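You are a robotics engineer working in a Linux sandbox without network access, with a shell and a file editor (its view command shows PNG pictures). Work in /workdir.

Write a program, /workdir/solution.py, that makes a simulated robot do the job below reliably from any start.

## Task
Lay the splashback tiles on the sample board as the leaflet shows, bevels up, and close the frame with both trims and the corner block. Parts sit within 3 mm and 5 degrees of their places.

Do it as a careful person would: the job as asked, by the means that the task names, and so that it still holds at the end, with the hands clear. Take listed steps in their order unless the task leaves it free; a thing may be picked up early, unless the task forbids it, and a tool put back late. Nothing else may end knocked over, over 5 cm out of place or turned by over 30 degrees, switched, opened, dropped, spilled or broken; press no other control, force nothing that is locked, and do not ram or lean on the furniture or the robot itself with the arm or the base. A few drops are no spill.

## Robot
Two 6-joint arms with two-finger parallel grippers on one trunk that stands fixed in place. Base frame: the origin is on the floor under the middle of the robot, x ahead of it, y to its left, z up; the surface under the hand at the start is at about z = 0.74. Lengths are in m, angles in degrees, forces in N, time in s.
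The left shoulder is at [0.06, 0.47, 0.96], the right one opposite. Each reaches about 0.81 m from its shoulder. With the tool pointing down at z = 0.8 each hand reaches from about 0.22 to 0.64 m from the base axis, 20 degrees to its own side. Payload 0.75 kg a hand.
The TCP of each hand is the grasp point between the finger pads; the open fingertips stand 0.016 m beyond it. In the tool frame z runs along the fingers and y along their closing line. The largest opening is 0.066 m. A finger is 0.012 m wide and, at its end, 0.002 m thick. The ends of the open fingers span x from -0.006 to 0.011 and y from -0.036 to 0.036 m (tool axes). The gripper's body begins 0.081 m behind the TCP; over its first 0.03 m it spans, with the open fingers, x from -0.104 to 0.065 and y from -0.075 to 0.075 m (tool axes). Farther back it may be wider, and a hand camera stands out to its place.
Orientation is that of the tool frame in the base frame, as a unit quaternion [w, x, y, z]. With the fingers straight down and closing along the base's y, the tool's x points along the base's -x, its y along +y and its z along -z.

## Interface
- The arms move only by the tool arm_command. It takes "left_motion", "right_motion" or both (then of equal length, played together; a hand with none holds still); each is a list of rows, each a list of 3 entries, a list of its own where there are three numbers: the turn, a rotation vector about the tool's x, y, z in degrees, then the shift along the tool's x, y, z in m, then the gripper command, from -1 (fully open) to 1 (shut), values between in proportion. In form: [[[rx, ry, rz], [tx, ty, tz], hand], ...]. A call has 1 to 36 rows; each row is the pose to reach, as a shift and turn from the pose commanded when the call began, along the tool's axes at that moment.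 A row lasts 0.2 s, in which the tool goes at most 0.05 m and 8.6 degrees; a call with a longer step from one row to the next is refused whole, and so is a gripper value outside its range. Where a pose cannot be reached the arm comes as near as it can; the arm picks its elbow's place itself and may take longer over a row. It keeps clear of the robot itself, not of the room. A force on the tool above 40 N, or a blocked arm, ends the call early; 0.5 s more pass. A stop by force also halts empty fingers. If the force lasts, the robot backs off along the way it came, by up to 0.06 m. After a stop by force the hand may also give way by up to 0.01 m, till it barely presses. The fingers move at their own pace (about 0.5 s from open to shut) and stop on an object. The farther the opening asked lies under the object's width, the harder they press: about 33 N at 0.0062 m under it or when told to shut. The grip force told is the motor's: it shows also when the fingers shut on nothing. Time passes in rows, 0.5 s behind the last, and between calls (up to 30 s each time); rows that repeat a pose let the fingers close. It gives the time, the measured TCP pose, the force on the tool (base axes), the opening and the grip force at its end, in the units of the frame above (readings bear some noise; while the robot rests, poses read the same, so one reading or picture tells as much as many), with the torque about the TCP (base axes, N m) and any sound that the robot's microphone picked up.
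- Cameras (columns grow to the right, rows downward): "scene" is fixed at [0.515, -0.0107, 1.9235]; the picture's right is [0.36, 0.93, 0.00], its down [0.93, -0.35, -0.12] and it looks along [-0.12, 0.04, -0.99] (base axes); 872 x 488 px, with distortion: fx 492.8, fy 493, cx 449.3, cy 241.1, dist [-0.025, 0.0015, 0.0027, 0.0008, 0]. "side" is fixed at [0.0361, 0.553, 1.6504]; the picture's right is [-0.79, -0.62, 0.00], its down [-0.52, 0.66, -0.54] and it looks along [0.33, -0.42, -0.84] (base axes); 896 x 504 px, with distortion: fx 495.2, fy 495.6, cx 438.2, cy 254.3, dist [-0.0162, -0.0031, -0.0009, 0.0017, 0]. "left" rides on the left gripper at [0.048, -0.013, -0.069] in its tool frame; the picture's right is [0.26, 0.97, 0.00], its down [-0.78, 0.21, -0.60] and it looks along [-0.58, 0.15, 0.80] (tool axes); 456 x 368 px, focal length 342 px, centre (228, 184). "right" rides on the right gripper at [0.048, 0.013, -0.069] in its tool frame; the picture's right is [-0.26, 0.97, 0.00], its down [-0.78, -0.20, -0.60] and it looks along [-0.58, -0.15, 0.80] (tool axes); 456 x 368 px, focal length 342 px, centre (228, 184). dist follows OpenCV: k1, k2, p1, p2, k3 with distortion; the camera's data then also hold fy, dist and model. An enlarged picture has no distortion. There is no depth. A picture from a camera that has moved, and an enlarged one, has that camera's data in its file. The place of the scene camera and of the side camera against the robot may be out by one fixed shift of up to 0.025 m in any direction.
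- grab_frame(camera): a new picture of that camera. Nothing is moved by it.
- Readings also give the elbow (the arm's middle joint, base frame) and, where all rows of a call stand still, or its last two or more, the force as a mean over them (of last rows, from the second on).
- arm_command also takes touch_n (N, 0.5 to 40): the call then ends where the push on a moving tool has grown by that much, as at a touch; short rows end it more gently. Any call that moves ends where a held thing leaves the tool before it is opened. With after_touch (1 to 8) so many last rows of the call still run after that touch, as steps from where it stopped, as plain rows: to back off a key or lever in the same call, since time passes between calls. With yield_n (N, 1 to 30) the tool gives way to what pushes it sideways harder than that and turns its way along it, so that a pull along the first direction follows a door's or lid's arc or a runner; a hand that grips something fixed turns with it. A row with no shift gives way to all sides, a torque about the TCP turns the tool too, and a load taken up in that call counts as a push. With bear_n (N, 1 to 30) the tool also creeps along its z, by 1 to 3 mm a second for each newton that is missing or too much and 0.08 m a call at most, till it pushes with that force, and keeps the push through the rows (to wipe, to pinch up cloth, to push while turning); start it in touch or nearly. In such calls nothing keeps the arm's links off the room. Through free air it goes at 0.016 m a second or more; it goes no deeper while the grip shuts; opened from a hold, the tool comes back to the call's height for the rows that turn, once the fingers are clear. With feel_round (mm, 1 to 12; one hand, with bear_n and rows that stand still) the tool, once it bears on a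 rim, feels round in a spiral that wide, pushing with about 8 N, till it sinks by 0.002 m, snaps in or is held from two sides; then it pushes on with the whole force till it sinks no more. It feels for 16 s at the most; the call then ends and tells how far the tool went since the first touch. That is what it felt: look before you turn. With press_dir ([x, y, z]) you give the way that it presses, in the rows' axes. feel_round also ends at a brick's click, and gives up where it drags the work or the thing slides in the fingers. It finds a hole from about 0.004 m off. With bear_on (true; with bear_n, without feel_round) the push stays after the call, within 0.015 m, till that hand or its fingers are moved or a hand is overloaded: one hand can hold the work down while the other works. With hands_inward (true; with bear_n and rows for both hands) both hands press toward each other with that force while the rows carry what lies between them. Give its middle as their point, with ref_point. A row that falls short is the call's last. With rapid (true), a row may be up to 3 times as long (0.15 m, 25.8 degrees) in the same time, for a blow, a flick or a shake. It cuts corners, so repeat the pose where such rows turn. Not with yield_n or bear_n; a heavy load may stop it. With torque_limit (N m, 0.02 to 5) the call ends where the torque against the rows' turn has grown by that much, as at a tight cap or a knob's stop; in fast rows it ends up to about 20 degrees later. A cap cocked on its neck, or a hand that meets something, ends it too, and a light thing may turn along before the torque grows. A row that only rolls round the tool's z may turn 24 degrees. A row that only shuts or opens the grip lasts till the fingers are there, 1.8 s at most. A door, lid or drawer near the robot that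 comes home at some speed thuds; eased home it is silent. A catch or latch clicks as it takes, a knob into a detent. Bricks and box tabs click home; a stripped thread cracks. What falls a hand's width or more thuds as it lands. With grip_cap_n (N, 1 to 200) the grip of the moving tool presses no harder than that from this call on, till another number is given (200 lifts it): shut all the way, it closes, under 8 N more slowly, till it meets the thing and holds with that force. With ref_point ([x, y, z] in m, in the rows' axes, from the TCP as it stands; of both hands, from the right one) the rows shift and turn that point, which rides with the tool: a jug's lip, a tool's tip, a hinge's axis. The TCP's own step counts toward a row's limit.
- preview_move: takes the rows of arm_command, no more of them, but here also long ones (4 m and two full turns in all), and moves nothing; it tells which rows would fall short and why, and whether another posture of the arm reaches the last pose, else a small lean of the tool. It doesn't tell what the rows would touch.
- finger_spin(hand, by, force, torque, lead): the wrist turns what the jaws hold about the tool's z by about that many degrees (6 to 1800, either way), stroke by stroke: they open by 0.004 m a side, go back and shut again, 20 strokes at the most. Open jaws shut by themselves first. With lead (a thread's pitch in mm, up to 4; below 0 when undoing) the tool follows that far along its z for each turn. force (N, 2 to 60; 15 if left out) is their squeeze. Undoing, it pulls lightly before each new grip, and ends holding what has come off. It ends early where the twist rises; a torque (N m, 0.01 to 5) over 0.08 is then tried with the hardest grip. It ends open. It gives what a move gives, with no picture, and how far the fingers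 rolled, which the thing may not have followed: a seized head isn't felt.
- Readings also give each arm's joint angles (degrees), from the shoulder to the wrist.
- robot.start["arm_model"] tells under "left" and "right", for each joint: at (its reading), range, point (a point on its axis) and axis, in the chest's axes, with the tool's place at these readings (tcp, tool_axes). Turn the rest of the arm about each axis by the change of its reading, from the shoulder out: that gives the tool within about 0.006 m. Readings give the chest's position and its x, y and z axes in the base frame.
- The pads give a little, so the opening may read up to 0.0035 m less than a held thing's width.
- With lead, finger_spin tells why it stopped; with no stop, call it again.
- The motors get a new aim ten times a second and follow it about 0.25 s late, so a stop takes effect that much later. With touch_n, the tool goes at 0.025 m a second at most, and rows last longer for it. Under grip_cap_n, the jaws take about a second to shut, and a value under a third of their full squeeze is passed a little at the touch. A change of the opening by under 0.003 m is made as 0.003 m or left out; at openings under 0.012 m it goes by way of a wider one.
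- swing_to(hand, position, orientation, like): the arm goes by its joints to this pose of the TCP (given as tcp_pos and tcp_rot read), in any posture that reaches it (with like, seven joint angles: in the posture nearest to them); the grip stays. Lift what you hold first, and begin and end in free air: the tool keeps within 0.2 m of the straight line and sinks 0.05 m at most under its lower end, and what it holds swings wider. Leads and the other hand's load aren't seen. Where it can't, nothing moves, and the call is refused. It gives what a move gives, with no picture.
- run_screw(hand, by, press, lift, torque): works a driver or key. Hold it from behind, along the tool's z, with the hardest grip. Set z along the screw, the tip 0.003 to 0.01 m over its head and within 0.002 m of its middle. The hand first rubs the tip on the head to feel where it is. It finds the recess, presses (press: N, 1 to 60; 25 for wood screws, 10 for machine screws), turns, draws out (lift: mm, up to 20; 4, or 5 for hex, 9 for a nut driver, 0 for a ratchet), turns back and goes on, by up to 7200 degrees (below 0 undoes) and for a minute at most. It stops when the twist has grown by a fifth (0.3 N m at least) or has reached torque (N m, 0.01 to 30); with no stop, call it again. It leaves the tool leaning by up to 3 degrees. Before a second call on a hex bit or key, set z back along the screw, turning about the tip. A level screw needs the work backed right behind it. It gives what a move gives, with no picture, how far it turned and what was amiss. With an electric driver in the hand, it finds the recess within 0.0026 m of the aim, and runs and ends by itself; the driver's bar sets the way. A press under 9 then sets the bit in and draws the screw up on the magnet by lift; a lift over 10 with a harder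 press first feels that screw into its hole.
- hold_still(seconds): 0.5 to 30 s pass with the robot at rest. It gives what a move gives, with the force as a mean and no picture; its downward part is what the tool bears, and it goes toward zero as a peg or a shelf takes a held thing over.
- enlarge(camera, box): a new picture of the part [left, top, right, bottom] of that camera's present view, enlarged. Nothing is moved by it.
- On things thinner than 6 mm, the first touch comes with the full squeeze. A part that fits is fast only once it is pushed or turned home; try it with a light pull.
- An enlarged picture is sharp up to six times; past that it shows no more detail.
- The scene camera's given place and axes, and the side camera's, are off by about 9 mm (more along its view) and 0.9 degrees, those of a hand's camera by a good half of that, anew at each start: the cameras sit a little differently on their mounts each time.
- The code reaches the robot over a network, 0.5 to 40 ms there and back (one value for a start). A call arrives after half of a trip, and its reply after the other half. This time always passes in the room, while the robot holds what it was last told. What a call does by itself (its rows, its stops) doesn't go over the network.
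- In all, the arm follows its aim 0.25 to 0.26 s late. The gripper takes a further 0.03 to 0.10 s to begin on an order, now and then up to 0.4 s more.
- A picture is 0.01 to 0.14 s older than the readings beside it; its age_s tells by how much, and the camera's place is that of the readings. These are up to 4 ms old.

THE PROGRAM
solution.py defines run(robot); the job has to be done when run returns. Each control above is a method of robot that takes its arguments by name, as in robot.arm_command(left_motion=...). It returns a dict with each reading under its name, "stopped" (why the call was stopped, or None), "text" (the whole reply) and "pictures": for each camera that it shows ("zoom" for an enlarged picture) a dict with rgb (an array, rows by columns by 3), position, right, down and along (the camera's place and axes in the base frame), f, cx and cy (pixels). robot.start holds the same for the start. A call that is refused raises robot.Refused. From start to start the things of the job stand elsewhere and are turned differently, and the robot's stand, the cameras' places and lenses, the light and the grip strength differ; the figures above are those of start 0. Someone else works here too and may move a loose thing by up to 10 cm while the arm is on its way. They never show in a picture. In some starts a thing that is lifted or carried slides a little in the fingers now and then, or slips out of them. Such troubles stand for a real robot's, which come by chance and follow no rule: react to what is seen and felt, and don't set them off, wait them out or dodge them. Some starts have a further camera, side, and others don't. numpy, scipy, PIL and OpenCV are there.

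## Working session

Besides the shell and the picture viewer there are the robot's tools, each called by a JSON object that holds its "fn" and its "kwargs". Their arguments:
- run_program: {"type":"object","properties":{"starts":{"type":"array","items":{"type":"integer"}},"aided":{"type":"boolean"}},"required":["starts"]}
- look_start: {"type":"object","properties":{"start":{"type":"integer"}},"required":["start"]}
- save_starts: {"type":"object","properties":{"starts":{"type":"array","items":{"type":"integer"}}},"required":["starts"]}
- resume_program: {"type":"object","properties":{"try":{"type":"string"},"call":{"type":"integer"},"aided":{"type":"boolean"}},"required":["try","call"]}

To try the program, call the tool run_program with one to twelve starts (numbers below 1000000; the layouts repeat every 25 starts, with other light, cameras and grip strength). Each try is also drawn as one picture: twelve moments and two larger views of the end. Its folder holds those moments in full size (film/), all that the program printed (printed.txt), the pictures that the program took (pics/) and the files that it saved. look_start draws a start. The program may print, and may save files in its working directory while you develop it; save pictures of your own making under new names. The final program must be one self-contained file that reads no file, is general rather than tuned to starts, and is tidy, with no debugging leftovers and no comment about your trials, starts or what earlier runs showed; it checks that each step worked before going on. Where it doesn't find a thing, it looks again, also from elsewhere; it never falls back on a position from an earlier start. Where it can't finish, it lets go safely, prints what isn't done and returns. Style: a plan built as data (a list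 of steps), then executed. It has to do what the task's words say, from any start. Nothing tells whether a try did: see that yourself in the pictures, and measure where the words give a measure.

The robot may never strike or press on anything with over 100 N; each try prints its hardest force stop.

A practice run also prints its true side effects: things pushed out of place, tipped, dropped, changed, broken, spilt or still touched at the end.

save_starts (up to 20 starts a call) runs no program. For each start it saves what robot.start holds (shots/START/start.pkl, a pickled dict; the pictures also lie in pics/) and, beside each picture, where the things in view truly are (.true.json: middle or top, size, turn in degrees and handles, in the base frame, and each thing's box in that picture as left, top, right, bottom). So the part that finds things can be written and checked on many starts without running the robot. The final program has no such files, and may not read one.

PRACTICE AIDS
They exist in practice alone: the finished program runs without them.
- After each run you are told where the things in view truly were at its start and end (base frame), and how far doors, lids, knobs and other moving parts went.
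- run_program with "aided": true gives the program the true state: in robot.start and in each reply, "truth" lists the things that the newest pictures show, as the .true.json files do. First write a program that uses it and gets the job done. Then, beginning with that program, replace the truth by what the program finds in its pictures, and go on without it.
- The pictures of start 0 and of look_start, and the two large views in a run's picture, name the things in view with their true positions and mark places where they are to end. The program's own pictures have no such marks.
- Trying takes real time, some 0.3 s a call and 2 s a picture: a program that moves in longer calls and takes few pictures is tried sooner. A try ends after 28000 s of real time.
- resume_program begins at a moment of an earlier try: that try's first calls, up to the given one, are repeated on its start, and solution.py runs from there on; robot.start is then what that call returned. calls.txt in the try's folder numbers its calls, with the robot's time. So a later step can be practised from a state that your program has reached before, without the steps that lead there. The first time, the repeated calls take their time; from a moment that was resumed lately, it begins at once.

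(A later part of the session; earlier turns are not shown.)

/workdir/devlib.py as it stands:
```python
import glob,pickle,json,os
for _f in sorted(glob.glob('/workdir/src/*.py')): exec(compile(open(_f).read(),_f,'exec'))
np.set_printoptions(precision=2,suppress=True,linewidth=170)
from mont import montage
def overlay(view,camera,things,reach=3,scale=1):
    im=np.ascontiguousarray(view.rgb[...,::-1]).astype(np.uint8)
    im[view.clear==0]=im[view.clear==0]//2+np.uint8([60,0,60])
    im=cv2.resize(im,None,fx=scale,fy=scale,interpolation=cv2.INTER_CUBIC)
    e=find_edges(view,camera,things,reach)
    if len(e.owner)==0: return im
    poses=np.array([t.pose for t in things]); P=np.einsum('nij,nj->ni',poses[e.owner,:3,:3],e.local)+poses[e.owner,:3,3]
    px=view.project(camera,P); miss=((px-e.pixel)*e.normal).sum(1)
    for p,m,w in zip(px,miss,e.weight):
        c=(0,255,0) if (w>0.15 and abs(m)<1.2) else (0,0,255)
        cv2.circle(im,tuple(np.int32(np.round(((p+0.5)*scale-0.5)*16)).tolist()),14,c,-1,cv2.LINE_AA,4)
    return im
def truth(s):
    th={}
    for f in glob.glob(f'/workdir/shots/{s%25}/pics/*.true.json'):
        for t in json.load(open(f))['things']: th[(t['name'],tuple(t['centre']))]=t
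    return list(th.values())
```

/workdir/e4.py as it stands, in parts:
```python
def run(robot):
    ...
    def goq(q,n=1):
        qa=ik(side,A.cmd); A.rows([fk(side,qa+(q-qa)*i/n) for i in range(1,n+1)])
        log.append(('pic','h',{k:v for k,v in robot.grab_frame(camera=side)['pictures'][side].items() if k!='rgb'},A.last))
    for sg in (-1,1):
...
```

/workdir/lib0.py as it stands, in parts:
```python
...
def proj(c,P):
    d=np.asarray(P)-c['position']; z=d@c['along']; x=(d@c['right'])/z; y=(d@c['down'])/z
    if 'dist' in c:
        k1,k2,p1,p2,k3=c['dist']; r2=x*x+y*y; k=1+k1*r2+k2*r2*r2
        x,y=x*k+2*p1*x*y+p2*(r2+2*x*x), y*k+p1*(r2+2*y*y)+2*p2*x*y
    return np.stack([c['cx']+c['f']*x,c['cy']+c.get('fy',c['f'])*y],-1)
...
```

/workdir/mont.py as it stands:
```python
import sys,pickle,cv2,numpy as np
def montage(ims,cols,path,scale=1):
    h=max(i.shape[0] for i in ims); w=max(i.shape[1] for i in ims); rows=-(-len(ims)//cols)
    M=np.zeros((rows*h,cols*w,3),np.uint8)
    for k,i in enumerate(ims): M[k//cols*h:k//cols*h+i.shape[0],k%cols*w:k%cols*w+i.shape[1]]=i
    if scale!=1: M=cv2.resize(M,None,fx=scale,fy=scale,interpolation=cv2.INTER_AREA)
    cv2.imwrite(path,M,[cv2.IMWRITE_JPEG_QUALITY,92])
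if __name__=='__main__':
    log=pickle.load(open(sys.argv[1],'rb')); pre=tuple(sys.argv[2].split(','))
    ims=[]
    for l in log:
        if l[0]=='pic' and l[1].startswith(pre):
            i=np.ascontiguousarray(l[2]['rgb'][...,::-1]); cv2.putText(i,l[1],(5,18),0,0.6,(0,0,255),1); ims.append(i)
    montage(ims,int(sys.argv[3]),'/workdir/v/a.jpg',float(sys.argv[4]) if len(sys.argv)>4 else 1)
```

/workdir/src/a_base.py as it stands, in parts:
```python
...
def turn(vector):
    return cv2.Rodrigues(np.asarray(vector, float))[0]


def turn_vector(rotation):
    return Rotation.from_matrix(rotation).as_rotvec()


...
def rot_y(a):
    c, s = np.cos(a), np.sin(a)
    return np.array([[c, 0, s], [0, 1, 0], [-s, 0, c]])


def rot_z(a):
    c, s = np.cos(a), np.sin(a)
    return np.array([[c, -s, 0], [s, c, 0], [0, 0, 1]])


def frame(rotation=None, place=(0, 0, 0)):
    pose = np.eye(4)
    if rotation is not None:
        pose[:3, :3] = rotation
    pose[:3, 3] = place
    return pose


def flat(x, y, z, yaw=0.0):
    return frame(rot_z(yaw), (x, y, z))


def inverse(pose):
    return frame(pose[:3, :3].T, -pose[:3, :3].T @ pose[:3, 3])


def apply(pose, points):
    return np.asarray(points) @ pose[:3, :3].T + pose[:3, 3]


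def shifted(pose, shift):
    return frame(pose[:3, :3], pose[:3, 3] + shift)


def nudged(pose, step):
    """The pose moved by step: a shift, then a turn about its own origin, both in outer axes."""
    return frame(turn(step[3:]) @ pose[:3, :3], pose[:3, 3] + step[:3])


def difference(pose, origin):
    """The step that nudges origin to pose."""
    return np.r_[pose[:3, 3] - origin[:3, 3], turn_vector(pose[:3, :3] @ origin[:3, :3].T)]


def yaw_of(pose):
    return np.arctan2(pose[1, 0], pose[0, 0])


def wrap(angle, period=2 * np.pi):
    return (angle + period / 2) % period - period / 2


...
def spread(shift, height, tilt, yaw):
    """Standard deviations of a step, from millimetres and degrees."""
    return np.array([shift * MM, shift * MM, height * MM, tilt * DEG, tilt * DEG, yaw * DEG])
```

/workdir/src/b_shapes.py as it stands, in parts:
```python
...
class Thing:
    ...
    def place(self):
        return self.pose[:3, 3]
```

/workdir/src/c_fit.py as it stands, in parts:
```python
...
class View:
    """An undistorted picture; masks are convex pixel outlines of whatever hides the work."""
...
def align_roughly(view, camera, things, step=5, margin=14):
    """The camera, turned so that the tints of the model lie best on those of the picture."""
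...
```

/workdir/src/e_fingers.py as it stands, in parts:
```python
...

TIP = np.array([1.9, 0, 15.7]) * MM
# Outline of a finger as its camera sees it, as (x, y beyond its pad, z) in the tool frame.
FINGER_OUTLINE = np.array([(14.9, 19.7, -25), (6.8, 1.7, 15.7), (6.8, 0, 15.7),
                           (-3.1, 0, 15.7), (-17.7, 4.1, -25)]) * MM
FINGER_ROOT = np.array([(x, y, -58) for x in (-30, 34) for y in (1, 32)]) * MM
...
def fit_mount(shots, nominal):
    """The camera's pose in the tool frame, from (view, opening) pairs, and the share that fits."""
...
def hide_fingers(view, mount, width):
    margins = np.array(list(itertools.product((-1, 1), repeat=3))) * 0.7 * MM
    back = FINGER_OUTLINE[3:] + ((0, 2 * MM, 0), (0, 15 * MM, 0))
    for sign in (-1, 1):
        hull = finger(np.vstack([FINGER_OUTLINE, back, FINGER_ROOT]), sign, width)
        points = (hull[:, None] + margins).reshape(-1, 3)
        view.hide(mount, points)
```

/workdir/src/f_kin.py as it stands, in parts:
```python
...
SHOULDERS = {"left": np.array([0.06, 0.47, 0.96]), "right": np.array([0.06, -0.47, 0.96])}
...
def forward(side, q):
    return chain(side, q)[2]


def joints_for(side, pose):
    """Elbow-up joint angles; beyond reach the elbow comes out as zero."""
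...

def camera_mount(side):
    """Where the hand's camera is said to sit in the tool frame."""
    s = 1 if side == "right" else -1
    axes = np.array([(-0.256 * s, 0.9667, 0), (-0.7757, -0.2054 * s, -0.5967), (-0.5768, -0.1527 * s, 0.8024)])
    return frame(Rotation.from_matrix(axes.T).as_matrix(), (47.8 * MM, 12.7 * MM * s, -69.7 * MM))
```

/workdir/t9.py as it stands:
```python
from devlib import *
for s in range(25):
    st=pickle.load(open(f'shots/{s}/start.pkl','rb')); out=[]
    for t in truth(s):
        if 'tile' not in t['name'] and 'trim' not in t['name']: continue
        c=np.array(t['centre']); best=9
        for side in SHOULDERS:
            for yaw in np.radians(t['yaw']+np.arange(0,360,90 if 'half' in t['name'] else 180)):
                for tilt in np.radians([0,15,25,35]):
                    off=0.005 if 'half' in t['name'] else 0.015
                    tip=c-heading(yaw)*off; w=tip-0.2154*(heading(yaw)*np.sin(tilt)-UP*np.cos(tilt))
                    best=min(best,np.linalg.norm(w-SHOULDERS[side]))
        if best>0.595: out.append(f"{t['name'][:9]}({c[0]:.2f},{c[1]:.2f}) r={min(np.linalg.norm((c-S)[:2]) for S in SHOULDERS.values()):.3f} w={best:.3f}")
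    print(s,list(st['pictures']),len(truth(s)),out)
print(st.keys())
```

```bash
cd /workdir && cat > t10.py <<'E'
from devlib import *
log=pickle.load(open('runs/008_start8/log.pkl','rb')); side='right'
nom=camera_mount(side)
def qR(q): return Rotation.from_quat([q[1],q[2],q[3],q[0]]).as_matrix()
cmd=None; q0=None
for l in log:
    if l[0] in('move','swing'): cmd=joints_for(side,l[2])/DEG
    if l[0]=='pic':
        r=l[3]; p=l[2]; P=frame(qR(r[side+'_tcp_rot']),r[side+'_tcp_pos'])
        C=frame(Rotation.from_matrix(np.array([p[n] for n in('right','down','along')]).T).as_matrix(),p['position'])@inverse(nom)
        a=np.array(r[side+'_joint angles']); qa=np.array([a[0],a[1]-84.9,a[3],a[4],a[5],a[6]])
        print(cmd, joints_for(side,P)/DEG-cmd, joints_for(side,C)/DEG-cmd, qa-cmd)
E
python3 t10.py | head -50
```

```text
[ 40.59 -32.21  59.62   6.02  49.65  -0.5 ] [ 0.01  0.35 -0.17 -0.35 -0.11  0.16] [ 0.07  0.41 -0.28 -0.4   0.06  0.37] [ 0.01 -5.69 10.98 -0.42 -0.05  0.2 ]
[ 36.59 -36.21  55.62   2.02  45.65  -4.5 ] [-0.01  2.54  0.29  0.08  0.84  0.17] [ 0.01  2.59  0.2  -0.01  0.92  0.35] [ 0.01 -3.59 11.48 -0.02  0.85  0.2 ]
[ 36.74 -36.06  55.77   2.17  45.8   -4.35] [-0.09  2.25  0.09 -0.16  0.28  0.1 ] [-0.02  2.26  0.03 -0.28  0.43  0.42] [-0.04 -3.84 11.33 -0.17  0.3   0.15]
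[ 36.89 -35.91  55.92   2.32  45.95  -4.2 ] [-0.1   2.07  0.09 -0.06  0.17  0.21] [-0.07  2.14  0.   -0.13  0.27  0.38] [-0.09 -4.09 11.38 -0.12  0.15  0.1 ]
[ 37.04 -35.76  56.07   2.47  46.1   -4.05] [-0.1   1.96  0.39 -0.15 -0.25  0.05] [-0.09  1.93  0.46 -0.2  -0.21  0.19] [-0.14 -4.24 11.73 -0.17 -0.3  -0.05]
[ 37.19 -35.61  56.22   2.62  46.25  -3.9 ] [ 0.07  1.78  0.31 -0.31  0.    0.28] [ 0.08  1.79  0.32 -0.24  0.02  0.35] [ 0.01 -4.39 11.58 -0.22 -0.05  0.2 ]
[ 37.34 -35.46  56.37   2.77  46.4   -3.75] [-0.09  1.59  0.41 -0.12 -0.33  0.03] [-0.09  1.62  0.28 -0.16 -0.09  0.1 ] [-0.14 -4.54 11.63 -0.07 -0.2  -0.15]
[ 37.49 -35.31  56.52   2.92  46.55  -3.6 ] [-0.25  1.42  0.31 -0.12 -0.15 -0.28] [-0.22  1.42  0.32 -0.2  -0.12 -0.04] [-0.29 -4.69 11.58 -0.12 -0.15 -0.2 ]
[ 37.64 -35.16  56.67   3.07  46.7   -3.45] [-0.19  1.19  0.36 -0.22 -0.47 -0.25] [-0.21  1.33  0.1  -0.22 -0.18 -0.15] [-0.24 -4.84 11.43 -0.17 -0.3  -0.35]
[ 37.79 -35.01  56.82   3.22  46.85  -3.3 ] [-0.23  1.13  0.2   0.14  0.12 -0.26] [-0.17  1.15  0.15  0.09  0.27 -0.09] [-0.19 -4.99 11.48  0.18  0.15 -0.3 ]
[ 37.94 -34.86  56.97   3.37  47.    -3.15] [-0.09  0.97  0.4  -0.18 -0.13 -0.03] [-0.09  1.    0.34 -0.13 -0.04  0.07] [-0.14 -5.14 11.63 -0.07 -0.1  -0.15]
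[ 38.09 -34.71  57.12   3.52  47.15  -3.  ] [-0.22  0.8   0.29  0.13 -0.18 -0.16] [-0.17  0.82  0.23  0.1  -0.05  0.03] [-0.19 -5.29 11.48  0.18 -0.15 -0.2 ]
[ 38.24 -34.56  57.27   3.67  47.3   -2.85] [-0.07  0.68  0.3   0.09 -0.35 -0.08] [-0.05  0.71  0.22 -0.04 -0.18  0.14] [-0.04 -5.44 11.53  0.03 -0.3  -0.05]
[ 38.39 -34.41  57.42   3.82  47.45  -2.7 ] [-0.21  0.53  0.28  0.08 -0.19 -0.14] [-0.2   0.58  0.12  0.11  0.05 -0.04] [-0.19 -5.59 11.38  0.08 -0.05 -0.2 ]
[ 38.54 -34.26  57.57   3.97  47.6   -2.55] [-0.05  0.71  0.03 -0.14  0.36  0.11] [-0.04  0.79 -0.12 -0.18  0.5   0.27] [-0.04 -5.44 11.23 -0.17  0.4   0.05]
[ 38.69 -34.11  57.72   4.12  47.75  -2.4 ] [-0.12  0.63 -0.05 -0.27  0.17  0.03] [-0.07  0.6  -0.05 -0.35  0.28  0.22] [-0.09 -5.49 11.18 -0.32  0.25  0.  ]
[ 38.84 -33.96  57.87   4.27  47.9   -2.25] [-0.15  0.54 -0.02 -0.23 -0.03 -0.08] [-0.11  0.59 -0.12 -0.3   0.21  0.1 ] [-0.14 -5.54 11.13 -0.27  0.1  -0.15]
[ 38.99 -33.81  58.02   4.42  48.05  -2.1 ] [-0.18  0.55 -0.2  -0.24  0.11 -0.18] [-0.21  0.58 -0.24 -0.19  0.12 -0.08] [-0.19 -5.59 11.08 -0.12  0.05 -0.3 ]
[ 39.14 -33.66  58.17   4.57  48.2   -1.95] [-0.15  0.59 -0.23 -0.06 -0.11 -0.09] [-0.11  0.59 -0.22 -0.13 -0.01  0.06] [-0.14 -5.54 11.03 -0.07 -0.1  -0.15]
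[ 39.29 -33.51  58.32   4.72  48.35  -1.8 ] [-0.11  0.43  0.21 -0.13 -0.15 -0.07] [-0.09  0.52  0.05 -0.12 -0.    0.03] [-0.09 -5.69 11.38 -0.12 -0.15 -0.2 ]
[ 39.44 -33.36  58.47   4.87  48.5   -1.65] [-0.21  0.27  0.17  0.04 -0.26 -0.09] [-0.17  0.33  0.    0.01  0.04 -0.02] [-0.24 -5.84 11.33  0.03 -0.1  -0.25]
[ 39.59 -33.21  58.62   5.02  48.65  -1.5 ] [-0.03  0.57 -0.02 -0.28  0.13  0.23] [-0.03  0.58 -0.09 -0.23  0.3   0.26] [-0.09 -5.59 11.18 -0.22  0.25  0.1 ]
[ 39.74 -33.06  58.77   5.17  48.8   -1.35] [-0.19  0.52 -0.13 -0.02  0.11 -0.01] [-0.16  0.54 -0.22 -0.09  0.22  0.1 ] [-0.14 -5.64 11.03 -0.07  0.1  -0.05]
[ 32.59 -40.21  51.62  -1.98  41.65  -8.5 ] [ 0.05  2.37  0.79 -0.26  0.52  0.64] [ 0.1   2.45  0.58 -0.37  0.81  0.77] [ 0.01 -3.69 11.88 -0.22  0.65  0.6 ]
[ 36.59 -36.21  55.62   2.02  45.65  -4.5 ] [-0.01  0.76 -0.85 -0.25  0.32  0.14] [-0.01  0.84 -1.04 -0.28  0.65  0.27] [ 0.01 -5.29 10.28 -0.22  0.55  0.1 ]
[ 36.44 -36.36  55.47   1.87  45.5   -4.65] [ 0.04  0.94 -0.53  0.09  0.59  0.09] [ 0.07  1.04 -0.72  0.03  0.84  0.2 ] [ 0.06 -5.14 10.63  0.13  0.7  -0.05]
[ 36.29 -36.51  55.32   1.72  45.35  -4.8 ] [ 0.15  1.12 -0.35  0.1   0.62  0.17] [ 0.2   1.19 -0.45 -0.03  0.7   0.33] [ 0.21 -4.99 10.88 -0.02  0.65  0.1 ]
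[ 36.14 -36.66  55.17   1.57  45.2   -4.95] [ 0.19  1.3  -0.26 -0.02  0.74  0.35] [ 0.21  1.36 -0.36 -0.05  0.9   0.44] [ 0.16 -4.84 11.03  0.03  0.8   0.25]
[ 35.99 -36.81  55.02   1.42  45.05  -5.1 ] [ 0.14  1.46 -0.08  0.13  0.52  0.25] [ 0.16  1.46 -0.1   0.13  0.59  0.31] [ 0.11 -4.69 11.18  0.18  0.55  0.1 ]
[ 35.84 -36.96  54.87   1.27  44.9   -5.25] [0.13 1.57 0.12 0.22 0.59 0.16] [0.11 1.62 0.01 0.27 0.72 0.21] [ 0.06 -4.54 11.33  0.33  0.6   0.05]
[ 35.69 -37.11  54.72   1.12  44.75  -5.4 ] [0.14 1.68 0.3  0.37 0.41 0.02] [0.21 1.77 0.14 0.16 0.59 0.37] [ 0.21 -4.39 11.48  0.18  0.45  0.2 ]
[ 35.54 -37.26  54.57   0.97  44.6   -5.55] [0.07 1.83 0.47 0.31 0.5  0.07] [0.12 1.91 0.24 0.13 0.77 0.35] [ 0.06 -4.24 11.63  0.13  0.6   0.15]
[ 35.39 -37.41  54.42   0.82  44.45  -5.7 ] [ 0.22  2.    0.44 -0.3   0.62  0.22] [ 0.23  2.02  0.43 -0.37  0.69  0.47] [ 0.21 -4.09 11.68 -0.32  0.65  0.3 ]
[ 35.24 -37.56  54.27   0.67  44.3   -5.85] [ 0.24  2.09  0.59 -0.23  0.49  0.39] [ 0.23  2.14  0.46 -0.26  0.69  0.47] [ 0.16 -4.04 11.73 -0.27  0.6   0.25]
[ 35.09 -37.71  54.12   0.52  44.15  -6.  ] [0.15 2.31 0.47 0.04 0.71 0.2 ] [ 0.2   2.33  0.41 -0.14  0.8   0.46] [ 0.21 -3.89 11.78 -0.12  0.65  0.3 ]
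[ 34.94 -37.86  53.97   0.37  44.    -6.15] [ 0.25  2.33  0.61 -0.28  0.39  0.4 ] [ 0.29  2.42  0.41 -0.33  0.68  0.6 ] [ 0.26 -3.74 11.73 -0.27  0.6   0.35]
[ 34.79 -38.01  53.82   0.22  43.85  -6.3 ] [ 0.05  2.4   0.58 -0.07 -0.15  0.2 ] [ 0.08  2.5   0.33 -0.14  0.22  0.4 ] [ 0.01 -3.69 11.68 -0.02  0.15  0.2 ]
[ 34.64 -38.16  53.67   0.07  43.7   -6.45] [0.12 2.57 0.49 0.13 0.22 0.24] [0.15 2.6  0.44 0.09 0.37 0.37] [ 0.16 -3.54 11.73  0.13  0.2   0.15]
[ 34.49 -38.31  53.52  -0.08  43.55  -6.6 ] [ 0.22  2.64  0.45 -0.03  0.37  0.24] [ 0.24  2.57  0.53 -0.05  0.44  0.45] [ 0.21 -3.59 11.78 -0.02  0.35  0.3 ]
[ 34.34 -38.46  53.37  -0.23  43.4   -6.75] [ 0.25  2.7   0.28 -0.01  0.35  0.42] [ 0.29  2.74  0.2  -0.12  0.56  0.59] [ 0.26 -3.44 11.53 -0.07  0.5   0.35]
[ 34.19 -38.61  53.22  -0.38  43.25  -6.9 ] [0.22 2.65 0.41 0.04 0.41 0.29] [ 0.27  2.68  0.3  -0.13  0.66  0.57] [ 0.21 -3.49 11.58 -0.12  0.55  0.4 ]
[ 34.04 -38.76  53.07  -0.53  43.1   -7.05] [ 0.28  2.56  0.48 -0.16  0.59  0.49] [ 0.29  2.59  0.33 -0.15  0.81  0.63] [ 0.26 -3.54 11.73 -0.07  0.6   0.45]
[ 33.89 -38.91  52.92  -0.68  42.95  -7.2 ] [ 0.25  2.46  0.53 -0.06  0.61  0.57] [ 0.27  2.5   0.44 -0.14  0.82  0.64] [ 0.21 -3.69 11.68 -0.12  0.75  0.4 ]
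[ 33.74 -39.06  52.77  -0.83  42.8   -7.35] [ 0.23  2.43  0.53 -0.2   0.7   0.55] [ 0.24  2.51  0.37 -0.22  0.79  0.64] [ 0.26 -3.74 11.73 -0.17  0.6   0.45]
[ 33.59 -39.21  52.62  -0.98  42.65  -7.5 ] [ 0.26  2.25  0.72 -0.18  0.19  0.42] [ 0.28  2.33  0.55 -0.36  0.36  0.74] [ 0.31 -3.89 11.88 -0.32  0.25  0.5 ]
[ 33.44 -39.36  52.47  -1.13  42.5   -7.65] [ 0.07  2.35  0.7  -0.03  0.27  0.23] [ 0.11  2.4   0.52 -0.21  0.55  0.39] [ 0.06 -3.74 11.83 -0.17  0.4   0.15]
```

```bash
cd /workdir && sed -i 's/\[\[0,1,3,4,5,6\]\]-Z/[[0,1,3,4,5,6]]*([1]*6 if side=="right" else [-1,1,1,-1,1,-1])-Z/' t11.py && python3 t11.py; cat > t12.py <<'E'
from devlib import *
ims=[]
for s in (0,3,6,10,12,16,18,21):
    st=pickle.load(open(f'shots/{s}/start.pkl','rb')); c=st['pictures']['scene']
    import lib0
    xs=np.arange(1.0,0.15,-0.002); ys=np.arange(0.7,-0.7,-0.002)
    X,Y=np.meshgrid(xs,ys,indexing='ij'); uv=lib0.proj(c,np.stack([X,Y,np.full_like(X,0.745)],-1)).astype(np.float32)
    o=cv2.remap(c['rgb'],uv[...,0],uv[...,1],cv2.INTER_LINEAR)[...,::-1].copy(); cv2.putText(o,str(s),(5,25),0,0.8,(0,0,255),2); ims.append(o)
montage(ims,2,'v/a.jpg')
E
python3 t12.py
```

```text
right [ 0.05 -0.01  0.04  0.   -0.04  0.06] [0.24 0.26 0.16 0.06 0.07 0.07] [-0.03 -0.02 -0.05] [0.26 0.27 0.32]
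[[-0.25696, 0.96642, -0.00014], [-0.77508, -0.20617, -0.59728], [-0.57725, -0.15337, 0.80203], [0.04785, 0.01269, -0.06966]]
left [-0.03 -0.02  0.07  0.   -0.04 -0.04] [0.37 0.37 0.18 0.07 0.08 0.06] [-0.02 -0.01 -0.02] [0.28 0.26 0.32]
[[0.25672, 0.96649, 0.00023], [-0.77513, 0.20603, -0.59727], [-0.5773, 0.15315, 0.80204], [0.04777, -0.01272, -0.06963]]
```

View /workdir/v/a.jpg

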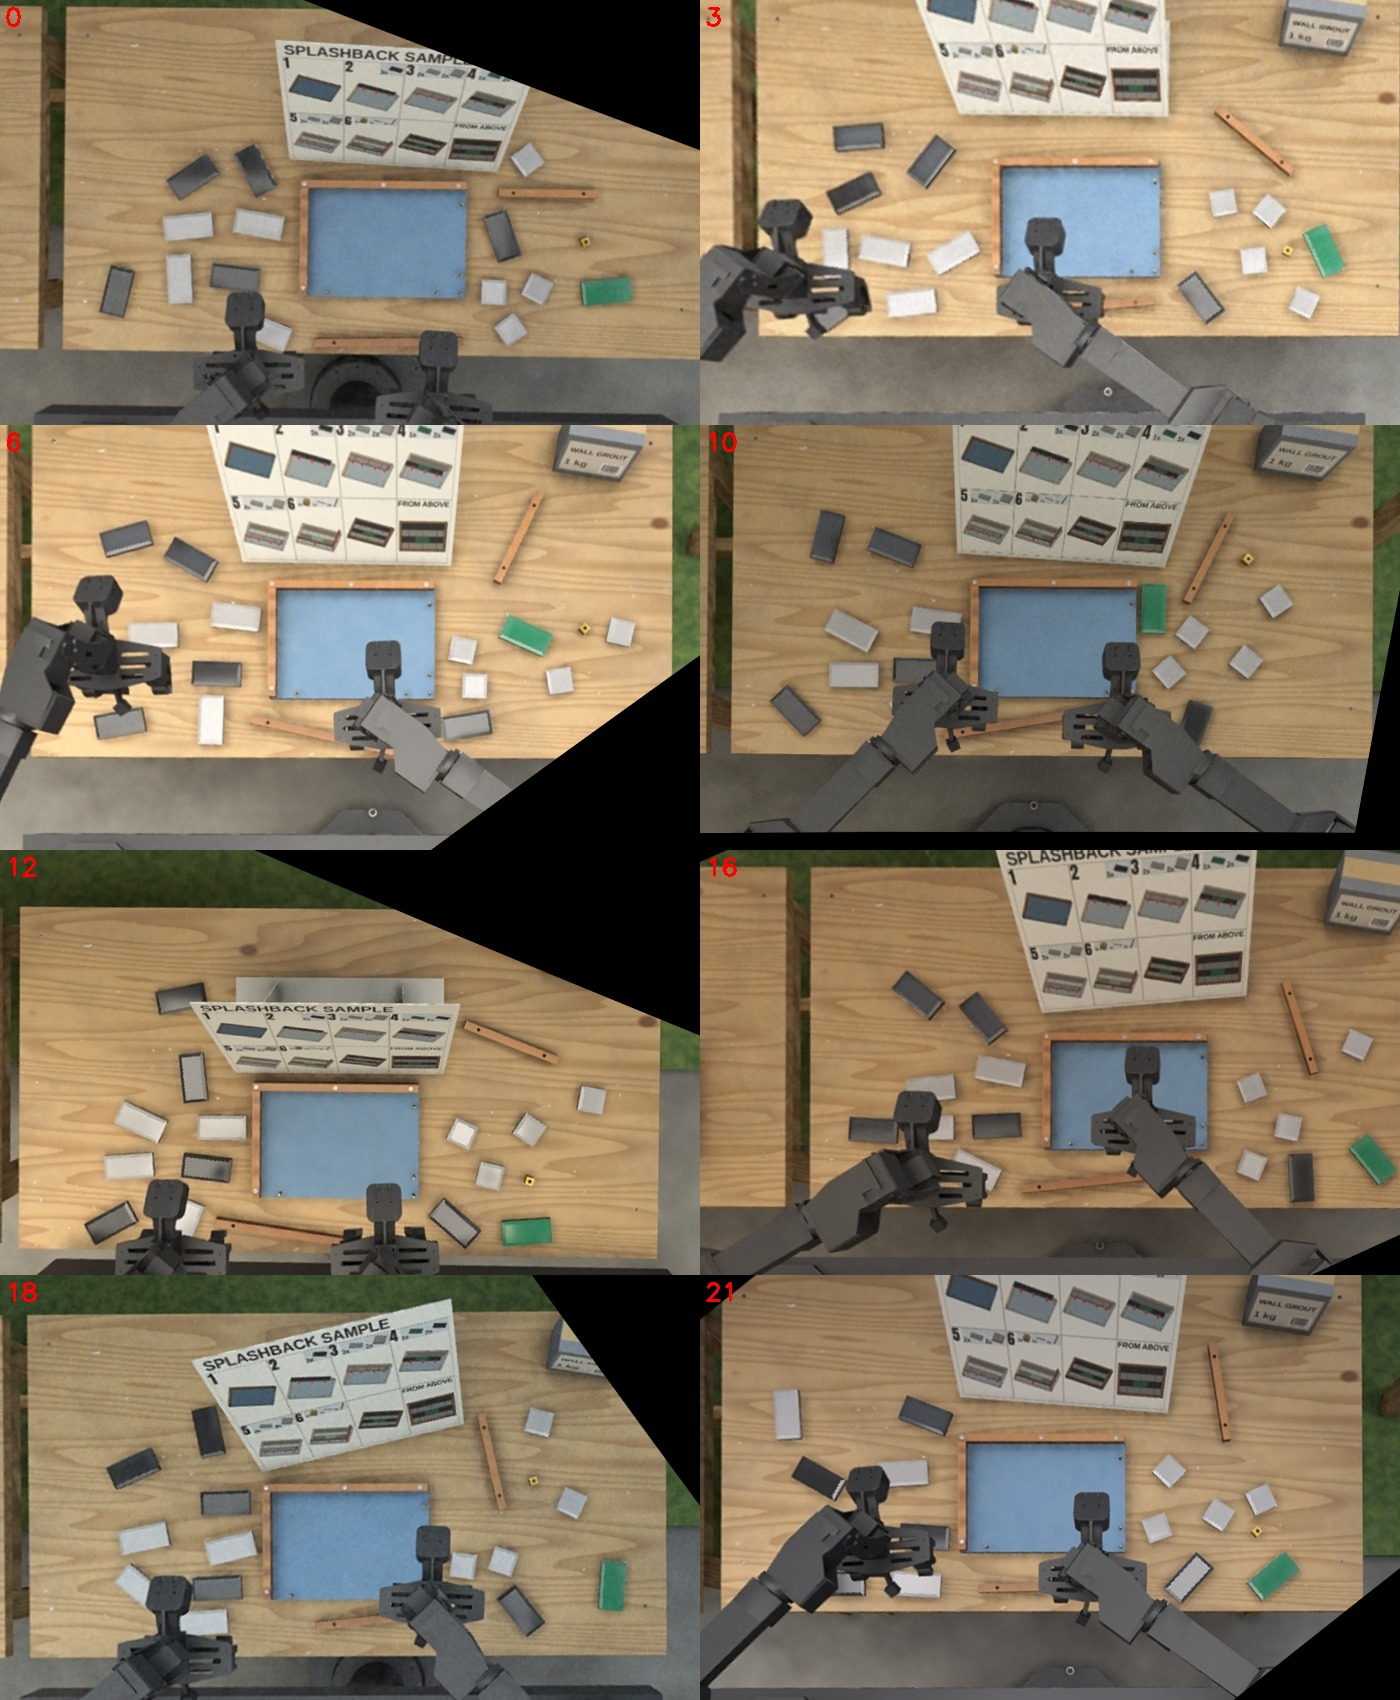

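```bash
cd /workdir
python3 - <<'E'
import re
s=open('src/f_kin.py').read()
s=s[:s.index('def camera_mount')]+'''def camera_mount(side):
    """Where the hand's camera is said to sit in the tool frame."""
    s = 1 if side == "right" else -1
    axes = np.array([(-0.2568 * s, 0.9665, 0), (-0.7751, -0.2061 * s, -0.5973), (-0.5773, -0.1533 * s, 0.802)])
    return frame(Rotation.from_matrix(axes.T).as_matrix(), (47.8 * MM, 12.7 * MM * s, -69.65 * MM))


def rates(function, values):
    """How the pose that the function gives changes with each of the values."""
    pose = function(values)
    return np.array([difference(function(values + step), pose) / 1e-6 for step in np.eye(len(values)) * 1e-6]).T


def friction_band(q):
    """Reading minus command of each joint: the middle of its range of rest, and half its width."""
    upper, fore = np.cos(q[1]), np.cos(q[1] + q[2])
    hand = fore * np.cos(q[4]) - np.sin(q[1] + q[2]) * np.sin(q[4]) * np.cos(q[3])
    elbow = 4.1 * fore + 0.9 * hand
    shoulder = 6.95 * upper + elbow
    return (np.array([0, 0.137 * shoulder, 0.1 * elbow, 0, 0.4 * hand, 0]) * DEG,
            np.array([0.13, 0.1 * shoulder, 0.35, 0.14, 0.25, 0.2]) * DEG)
'''
open('src/f_kin.py','w').write(s)
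s=open('src/e_fingers.py').read()
s=s.replace('TIP = np.array([1.9, 0, 15.7]) * MM','TIP = np.array([3.3, 0, 15.7]) * MM')
s=s.replace('''[(14.9, 19.7, -25), (6.8, 1.7, 15.7), (6.8, 0, 15.7),
                           (-3.1, 0, 15.7), (-17.7, 4.1, -25)]''','''[(16.3, 19.7, -25), (8.2, 1.7, 15.7), (8.2, 0, 15.7),
                           (-1.7, 0, 15.7), (-16.3, 4.1, -25)]''')
open('src/e_fingers.py','w').write(s)
E
cat > src/g_arm.py <<'E'


# ---------------------------------------------------------------- one arm

OPEN = 66 * MM
JOINT_ZERO = np.array([0, 78.77, 11.23, 0, 0, 0]) * DEG
JOINT_SIGN = {"left": np.array([-1, 1, 1, -1, 1, -1]), "right": np.ones(6)}
# What may part the true tool from the read one: joint zeros, the base, the fingers, and a local rest.
LOCAL_SPREAD = spread(0.7, 0.5, 0.15, 0.15)
ERROR_SPREAD = np.r_[np.array([1.5, 0.8, 0.8, 2.2, 2.2, 2.2]) * DEG, np.array([25, 25, 4]) * MM,
                     0.3 * DEG, 0.3 * DEG, spread(1, 1.5, 0.3, 0.3), LOCAL_SPREAD]


def between(start, end, share):
    return nudged(start, difference(end, start) * share)


class Arm:
    """Keeps track of an arm's command, friction and errors; poses are true ones, in the room."""

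    def __init__(self, robot, side):
        self.robot, self.side = robot, side
        self.mount = camera_mount(side)
        self.errors, self.doubt = np.zeros(len(ERROR_SPREAD)), np.diag(ERROR_SPREAD ** 2)
        self.edges = np.zeros((2, 6))
        self.sense = np.zeros(6)
        self.opening = OPEN
        self.read(robot.start)
        self.aim = self.q - friction_band(self.q)[0]
        self.looked_at = self.q

    def read(self, reply):
        side = self.side
        q = np.radians(reply[f"{side}_joint angles"])[[0, 1, 3, 4, 5, 6]] * JOINT_SIGN[side] - JOINT_ZERO
        miss = reply[f"{side}_tcp_pos"] - forward(side, q)[:3, 3]
        self.q = q + np.linalg.pinv(rates(lambda v: forward(side, v), q)[:3]) @ miss
        self.width, self.stopped = reply[f"{side}_gripper_width"], reply.get("stopped")
        self.reply = reply

    def tool_at(self, q, errors=None):
        e = self.errors if errors is None else errors
        base = frame(turn([e[9], e[10], 0]), SHOULDERS[self.side] + e[6:9])
        tool = shifted(forward(self.side, q + e[:6]), -SHOULDERS[self.side]) @ nudged(np.eye(4), e[11:17])
        return nudged(base @ tool, e[17:])

    def joints_at(self, pose):
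        e = self.errors
        base = frame(turn([e[9], e[10], 0]), SHOULDERS[self.side] + e[6:9])
        tool = inverse(base) @ nudged(pose, -e[17:]) @ inverse(nudged(np.eye(4), e[11:17]))
        return joints_for(self.side, shifted(tool, SHOULDERS[self.side])) - e[:6]

    @property
    def tool(self):
        return self.tool_at(self.q)

    def expected_camera(self, view):
        """The pose of the hand's camera for this view, its covariance, and its rates over the errors."""
        q = self.q + np.linalg.pinv(rates(lambda v: forward(self.side, v), self.q), 0.02) @ difference(
            view.given @ inverse(camera_mount(self.side)), forward(self.side, self.q))
        kept = np.r_[np.ones(17), np.full(6, np.exp(-np.linalg.norm(q - self.looked_at) / (40 * DEG)))]
        self.errors, self.looked_at = self.errors * kept, q
        self.doubt = self.doubt * np.outer(kept, kept) + np.diag((1 - kept ** 2) * ERROR_SPREAD ** 2)
        change = rates(lambda e: self.tool_at(q, e) @ self.mount, self.errors)
        covariance = change @ self.doubt @ change.T + np.diag(spread(0.15, 0.15, 0.04, 0.04) ** 2)
        return self.tool_at(q) @ self.mount, covariance, change

    def learn(self, expected, found):
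        """Takes in where a fit, begun from expected_camera, has found the camera."""
        camera, covariance, change = expected
        gain = self.doubt @ change.T @ np.linalg.inv(covariance)
        self.errors = self.errors + gain @ difference(found.camera, camera)
        self.doubt = self.doubt - gain @ (covariance - found.covariance) @ gain.T

    def lag(self, q, sense):
        middle, half = friction_band(q)
        return middle - sense * half + np.where(sense > 0, self.edges[0], self.edges[1]) * np.abs(sense)

    def send(self, aims, opening=None, **options):
        """Plays joint commands as rows, splitting any that is too long."""
        self.opening = self.opening if opening is None else opening
        grip = float(np.clip(1 - 2 * self.opening / OPEN, -1, 1))
        steps = []
        for last, aim in zip([self.aim] + list(aims), aims):
            step = difference(forward(self.side, aim), forward(self.side, last))
            count = int(max(np.linalg.norm(step[:3]) / 0.046, np.linalg.norm(step[3:]) / (8 * DEG))) + 1
            steps += [last + (aim - last) * (k + 1) / count for k in range(count)]
        for first in range(0, len(steps), 36):
            origin = inverse(forward(self.side, self.aim))
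            moves = [origin @ forward(self.side, aim) for aim in steps[first:first + 36]]
            rows = [[np.degrees(turn_vector(m[:3, :3])).tolist(), m[:3, 3].tolist(), grip] for m in moves]
            self.read(self.robot.arm_command(**{f"{self.side}_motion": rows}, **options))
            self.aim = steps[first:first + 36][-1]
            if self.stopped:
                self.aim = self.q - friction_band(self.q)[0]
                return

    def follow(self, path, opening=None, free=True, **options):
        """Runs along a path of joint angles, with each command set beyond its joint's friction."""
        aims, start = [], self.q
        for last, q in zip([self.q] + list(path), path):
            self.sense = np.where(np.abs(q - last) > 0.03 * DEG, np.sign(q - last), self.sense)
            aims.append(q - self.lag(q, self.sense))
        self.send(aims, opening, **options)
        if free and not self.stopped:
            moved = (self.q - start) * self.sense > 0.3 * DEG
            surprise = np.clip(self.q - path[-1], -0.6 * DEG, 0.6 * DEG) * moved * 0.3
            self.edges += surprise * np.array([self.sense > 0, self.sense < 0])

    def line(self, poses, speed, start=None):
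        """Joint angles along straight lines through the poses, easing into the last one."""
        path, start = [], self.tool if start is None else start
        for end in poses:
            step = difference(end, start)
            length = max(np.linalg.norm(step[:3]), np.linalg.norm(step[3:]) * 0.15)
            shares = np.linspace(0, 1, int(length / (speed * 0.2)) + 2)[1:]
            if end is poses[-1]:
                shares = 1 - (1 - np.linspace(0, 1, len(shares) + 2)[1:]) ** 1.5
            path += [self.joints_at(between(start, end, share)) for share in shares]
            start = end
        return path

    def glide(self, *poses, speed=0.06, **options):
        self.follow(self.line(poses, speed), **options)

    def swing(self, pose):
        x, y, z, w = Rotation.from_matrix(pose[:3, :3]).as_quat()
        self.read(self.robot.swing_to(hand=self.side, position=pose[:3, 3].tolist(), orientation=[w, x, y, z]))
        self.aim, self.sense = joints_for(self.side, pose), np.zeros(6)
E
cat > x_common.py <<'E'

import pickle, time
np.set_printoptions(precision=2, suppress=True, linewidth=190)
LOG=[]
K6=np.array([1e3,1e3,1e3,1/DEG,1/DEG,1/DEG])
DOWN=np.diag([-1.,1,-1])
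def hand(tip, yaw, tilt=0.0):
    """fingers lean toward heading yaw; tilt>0 camera down"""
    R=rot_z(yaw)@rot_y(-tilt)@DOWN
    return frame(R, np.asarray(tip)-R@TIP)
def oracle(robot,s):
    cam,W=pickle.load(open(f'/workdir/v/tworld{s}.pkl','rb'))
    things=[Thing(*w) for w in pickle.load(open('/workdir/v/bworld.pkl','rb'))[s]]
    return cam,things
def park(A):
    s=1 if A.side=='left' else -1
    A.swing(frame(rot_z(-s*90*DEG)@DOWN,(0.08,0.2*s,1.02)))
def travel(A,pose,opening=None):
    q=A.joints_at(pose); n=int(max(np.abs(q-A.q).max()/(6*DEG),np.linalg.norm(pose[:3,3]-A.tool[:3,3])/0.03))+3
    sh=np.linspace(0,1,n+1)[1:]; sh=0.5*sh+0.5*(1-np.cos(sh*np.pi))/2
    A.follow([A.q+(q-A.q)*k for k in sh],opening)
def shot(A):
    return A.robot.grab_frame(camera=A.side)['pictures'][A.side]
def look(A,things,doubts={},rough=False,tag=''):
    p=shot(A); v=View(p); hide_fingers(v,A.mount,A.width); ex=A.expected_camera(v); c=ex[0]
    if rough:
        c=align_roughly(v,c,things); F=fit([v],c,np.diag(spread(15,15,3,3)**2),things,{},(20,12,8,4,2,2))
        H=np.linalg.inv(F.covariance); P=np.linalg.inv(ex[1]); C=np.linalg.inv(H+P)
        F.camera=nudged(c:=ex[0],C@H@difference(F.camera,c)); F.covariance=C
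    else: F=fit([v],c,ex[1],things,doubts,(14,8,4,2,2))
    share=sum(F.matched.values())/max(1,sum(F.stations.values()))
    if share>0.6: A.learn(ex,F)
    print('  look',tag,round(share,2),difference(F.camera@inverse(A.mount),ex[0]@inverse(A.mount))*K6)
    LOG.append(('pic',tag,p,F.camera,[(t.kind,t.pose.copy()) for t in things],A.mount,A.width)); return F
def calibrate(A,things,b):
    s=1 if A.side=='left' else -1
    P=hand((b[0]-0.26,b[1]-0.15+s*0.1,0.94),0); A.swing(P); shots=[]
    for w in (0.033,OPEN):
        A.send([A.aim]*3,w); shots.append((View(shot(A)),A.width))
    A.mount,ok=fit_mount(shots,camera_mount(A.side)); print('mount',ok,difference(A.mount,camera_mount(A.side))*K6)
    look(A,things,rough=True)
    az=np.arctan2(b[1]-0.15-SHOULDERS[A.side][1],b[0]-0.2)
    for dy,yaw,tilt in ((0.12,az+1.2,0.1),(0.15,az+2.5,-0.4),(0.25,az-0.5,0.4),(0.1,az-1.5,0.2)):
        travel(A,hand((b[0]-0.19,b[1]-0.15+s*dy,0.84),yaw,tilt)); look(A,things,rough=True)
    print('errors',A.errors[:6]/DEG,A.errors[6:9]/MM,A.errors[9:11]/DEG,A.errors[11:17]*K6)
def tip(A): return apply(A.tool,TIP)
def show(A,tag,goal=None):
    print(tag,A.reply['clock'],'tip',tip(A)*1e3,'' if goal is None else difference(A.tool,goal)*K6,'F',A.reply[A.side+'_contact_force'],'w',A.width,A.stopped or '')
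def where(t): return np.r_[t.place*1e3,yaw_of(t.pose)/DEG]
E
cat > x1.py <<'E'
def run(robot):
    cam,things=oracle(robot,8); b=things[0].place
    L,R=Arm(robot,'left'),Arm(robot,'right'); park(L); park(R); A=R
    try:
        calibrate(A,things,b)
        t=min(things[1:],key=lambda t:np.linalg.norm(t.place[:2]-(0.352,-0.283))); print(where(t))
        # grasp
        yaw=wrap(yaw_of(t.pose),np.pi); G=hand(t.place+(0,0,4*MM),yaw,25*DEG)
        travel(A,shifted(G,(0,0,0.07)),OPEN); look(A,things,{t:spread(2,.1,.1,2)},tag='hover'); print(where(t))
        G=hand(t.place+(0,0,4*MM),wrap(yaw_of(t.pose),np.pi),25*DEG)
        A.glide(G); show(A,'down',G)
        A.send([A.aim]*4,0.04); show(A,'shut',G); print(A.reply['text'])
        held=inverse(A.tool)@t.pose; LOG.append(('pic','shut',shot(A)))
        A.glide(shifted(G,(0,0,0.05))); show(A,'up'); LOG.append(('pic','up',shot(A)))
        goal=flat(b[0]-0.14,b[1]-0.22,TABLE_Z+SLAB,90*DEG); P=goal@inverse(held)
        travel(A,shifted(P,(0,0,0.04))); t.pose=A.tool@held; look(A,things,{t:spread(2,2,2,2)},tag='above'); print('slip',difference(t.pose,A.tool@held)*K6)
        held=inverse(A.tool)@t.pose; P=goal@inverse(held)
        A.glide(shifted(P,(0,0,-2*MM)),free=False); show(A,'set',P)
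        A.send([A.aim]*3,0.058); show(A,'open',P); t.pose=goal.copy()
        A.glide(shifted(P,(0,0,0.04))); look(A,things,{t:spread(3,.2,.1,3)},tag='laid'); print(where(t),where(Thing('',goal)))
        # press on the top and drag
        for depth,d in ((4,(25,0)),(8,(0,25)),(12,(-25,0)),(6,(0,-25))):
            az=np.arctan2(*(t.place-SHOULDERS['right'])[1::-1]); top=t.place+(0,0,TILE_HEIGHT+2*MM)
            H=hand(top,az,20*DEG); travel(A,shifted(H,(0,0,0.03)),0.0); look(A,things,{t:spread(2,.1,.1,2)},tag='pre'); w0=where(t); print('tile',w0)
            A.glide(H); show(A,'touch',H)
            A.glide(shifted(H,(0,0,-depth*MM)),free=False); show(A,'press',H)
            D=shifted(H,np.r_[d,-depth]*MM); A.follow(A.line([D],0.02,shifted(H,(0,0,-depth*MM))),free=False); show(A,'drag',H)
            LOG.append(('pic','drag',shot(A))); moved=tip(A)-top
            A.glide(shifted(A.tool,(0,0,0.03))); 
            best=None
            for k in (0,0.5,1):
                t2=Thing(t.kind,shifted(t.pose,moved*(k,k,0))); th=[x if x is not t else t2 for x in things]
                if k==0: v=View(shot(A)); hide_fingers(v,A.mount,A.width); ex=A.expected_camera(v)
                F=fit([v],ex[0],ex[1],th,{t2:spread(8,.1,.1,5)},(20,12,8,4,2,2))
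                if best is None or F.matched[t2]>best[0]: best=(F.matched[t2],F.share(t2),t2.pose)
            t.pose=best[2]; print('tile moved',where(t)-w0,best[:2])
    finally: pickle.dump(LOG,open('log.pkl','wb'))
E
cat src/*.py x_common.py x1.py > solution.py
```

```text
(no output)
```

{"fn": "run_program", "kwargs": {"starts": [8]}}

```text
start 8: the program ran to its end; ended at 79 s after 61 calls; force stops 0; side effects: none; picture: runs/009_start8/film.png
truly, at the start (base frame, m): black tile middle [0.34, 0.468, 0.745], turned -83.0 degrees; black tile middle [0.44, 0.218, 0.745], turned 70.0 degrees; black tile middle [0.352, -0.283, 0.745], turned -179.0 degrees; grey half tile middle [0.53, -0.297, 0.745], turned -120.0 degrees; grey tile middle [0.345, 0.244, 0.745], turned -75.0 degrees; grey tile middle [0.714, 0.324, 0.745], turned 64.0 degrees; grey half tile middle [0.699, -0.469, 0.745], turned -79.0 degrees; black tile middle [0.607, 0.212, 0.745], turned 104.0 degrees; green tile middle [0.338, -0.415, 0.745], turned -54.0 degrees; black tile middle [0.588, 0.345, 0.745], turned 60.0 degrees; grey half tile middle [0.47, -0.408, 0.745], turned 22.0 degrees; grey tile middle [0.466, 0.401, 0.745], turned 42.0 degrees; grey tile middle [0.525, 0.215, 0.745], turned -88.0 degrees; grey half tile middle [0.67, -0.293, 0.745], turned -114.0 degrees; short oak trim middle [0.658, -0.384, 0.747], turned -17.0 degrees; long oak trim middle [0.351, -0.026, 0.747], turned -94.0 degrees
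truly, at the end (base frame, m): black tile middle [0.34, 0.468, 0.745], turned -83.0 degrees; black tile middle [0.44, 0.218, 0.745], turned 70.0 degrees; black tile middle [0.495, -0.102, 0.757], turned -85.0 degrees; grey half tile middle [0.53, -0.297, 0.745], turned -120.0 degrees; grey tile middle [0.345, 0.244, 0.745], turned -75.0 degrees; grey tile middle [0.714, 0.324, 0.745], turned 64.0 degrees; grey half tile middle [0.699, -0.469, 0.745], turned -79.0 degrees; black tile middle [0.607, 0.212, 0.745], turned 104.0 degrees; green tile middle [0.338, -0.415, 0.745], turned -54.0 degrees; black tile middle [0.588, 0.345, 0.745], turned 60.0 degrees; grey half tile middle [0.47, -0.408, 0.745], turned 22.0 degrees; grey tile middle [0.466, 0.401, 0.745], turned 42.0 degrees; grey tile middle [0.525, 0.215, 0.745], turned -88.0 degrees; grey half tile middle [0.67, -0.293, 0.745], turned -114.0 degrees; short oak trim middle [0.658, -0.384, 0.747], turned -17.0 degrees; long oak trim middle [0.351, -0.026, 0.747], turned -94.0 degrees
, 0.0, 1.0]]
up 36.7 tip [ 351.34 -283.88  792.08]  F [0.0, -0.9, -5.2] w 0.0481 
  look above 0.93 [-0.65 -1.    0.02  0.04  0.05 -0.18]
slip [-1.29  2.39 -0.43  0.21  0.29 -0.13]
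set 44.9 tip [ 473.04 -123.29  756.37] [-1.25  0.55 -0.72 -0.21  0.14  0.21] F [-7.0, -4.0, 5.2] w 0.0481 
open 46.6 tip [ 472.92 -123.74  756.26] [-1.34  0.15 -0.82 -0.36  0.22  0.21] F [-3.3, -2.5, 0.0] w 0.0581 
  look laid 0.93 [-0.11 -0.21  0.25  0.01  0.03  0.  ]
[ 473.38 -121.51  751.45   90.28] [ 474.24 -121.11  751.6    90.  ]
  look pre 0.93 [-0.06  0.01  0.28  0.01 -0.02  0.  ]
tile [ 473.8  -121.46  751.45   90.17]
touch 53.2 tip [ 471.38 -122.95  762.86] [-1.93 -1.34 -0.07 -0.38  0.21  0.32] F [-3.2, -2.3, 8.5] w 0.0 
press 54.1 tip [ 474.57 -120.    762.67] [ 1.17  1.45 -0.29  0.26 -0.08 -0.21] F [-7.1, -6.6, 7.5] w 0.0 
drag 56.3 tip [ 494.29 -113.97  762.89] [20.93  7.4  -0.07  0.47  0.01  0.39] F [-9.6, -6.0, 7.7] w 0.0 
tile moved [22.3   9.65  0.    5.72] (np.float64(51.0), np.float64(0.9107142857142857))
  look pre 0.88 [ 0.01 -0.03 -0.01 -0.01 -0.01 -0.  ]
tile [ 496.04 -111.6   751.45   95.95]
touch 60.3 tip [ 496.01 -110.88  763.03] [-0.1   0.92  0.08 -0.06 -0.07  0.3 ] F [-6.0, -5.0, 2.6] w 0.0 
press 61.2 tip [ 497.9  -109.31  762.65] [ 1.69  2.33 -0.33  0.62 -0.38 -0.13] F [-2.6, -2.6, 12.6] w 0.0 
drag 63.3 tip [506.99 -93.25 762.71] [10.65 18.51 -0.28  0.25 -0.79 -0.87] F [-7.1, -9.4, 9.4] w 0.0 
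tile moved [ 9.84 15.76  0.01 -0.78] (np.float64(49.0), np.float64(0.7777777777777778))
  look pre 0.88 [ 0.08 -0.05  0.02 -0.   -0.01  0.  ]
tile [505.55 -95.57 751.46  95.12]
touch 67.3 tip [505.28 -96.09 762.92] [-0.58 -0.25 -0.04  0.    0.09 -0.02] F [-0.9, -0.1, 4.2] w 0.0 
press 68.3 tip [510.17 -92.03 762.57] [ 4.01  3.55 -0.45  0.9  -1.04  0.07] F [-10.1, -8.8, 14.7] w 0.0 
drag 70.4 tip [491.42 -96.28 763.17] [-14.85  -0.68   0.13   0.94  -1.36  -0.58] F [8.7, 6.1, 1.6] w 0.0 
tile moved [-11.68  -0.16  -0.    -0.03] (np.float64(53.0), np.float64(0.9137931034482759))
  look pre 0.91 [ 0.04 -0.07 -0.06 -0.01 -0.01 -0.  ]
tile [493.64 -95.28 751.47  95.03]
touch 74.4 tip [493.51 -95.33 762.85] [-0.33  0.41 -0.1  -0.06  0.1   0.11] F [0.8, 1.3, 4.5] w 0.0 
press 75.3 tip [494.25 -94.67 762.46] [ 0.37  1.01 -0.51  0.14 -0.06  0.13] F [-6.0, -4.6, 11.4] w 0.0 
drag 77.4 tip [ 493.47 -114.19  763.06] [ -0.61 -18.69   0.05   0.8   -0.77   0.15] F [7.4, 6.9, -0.5] w 0.0 
tile moved [ 1.08 -7.46 -0.02  0.17] (np.float64(52.0), np.float64(0.9122807017543859))
```

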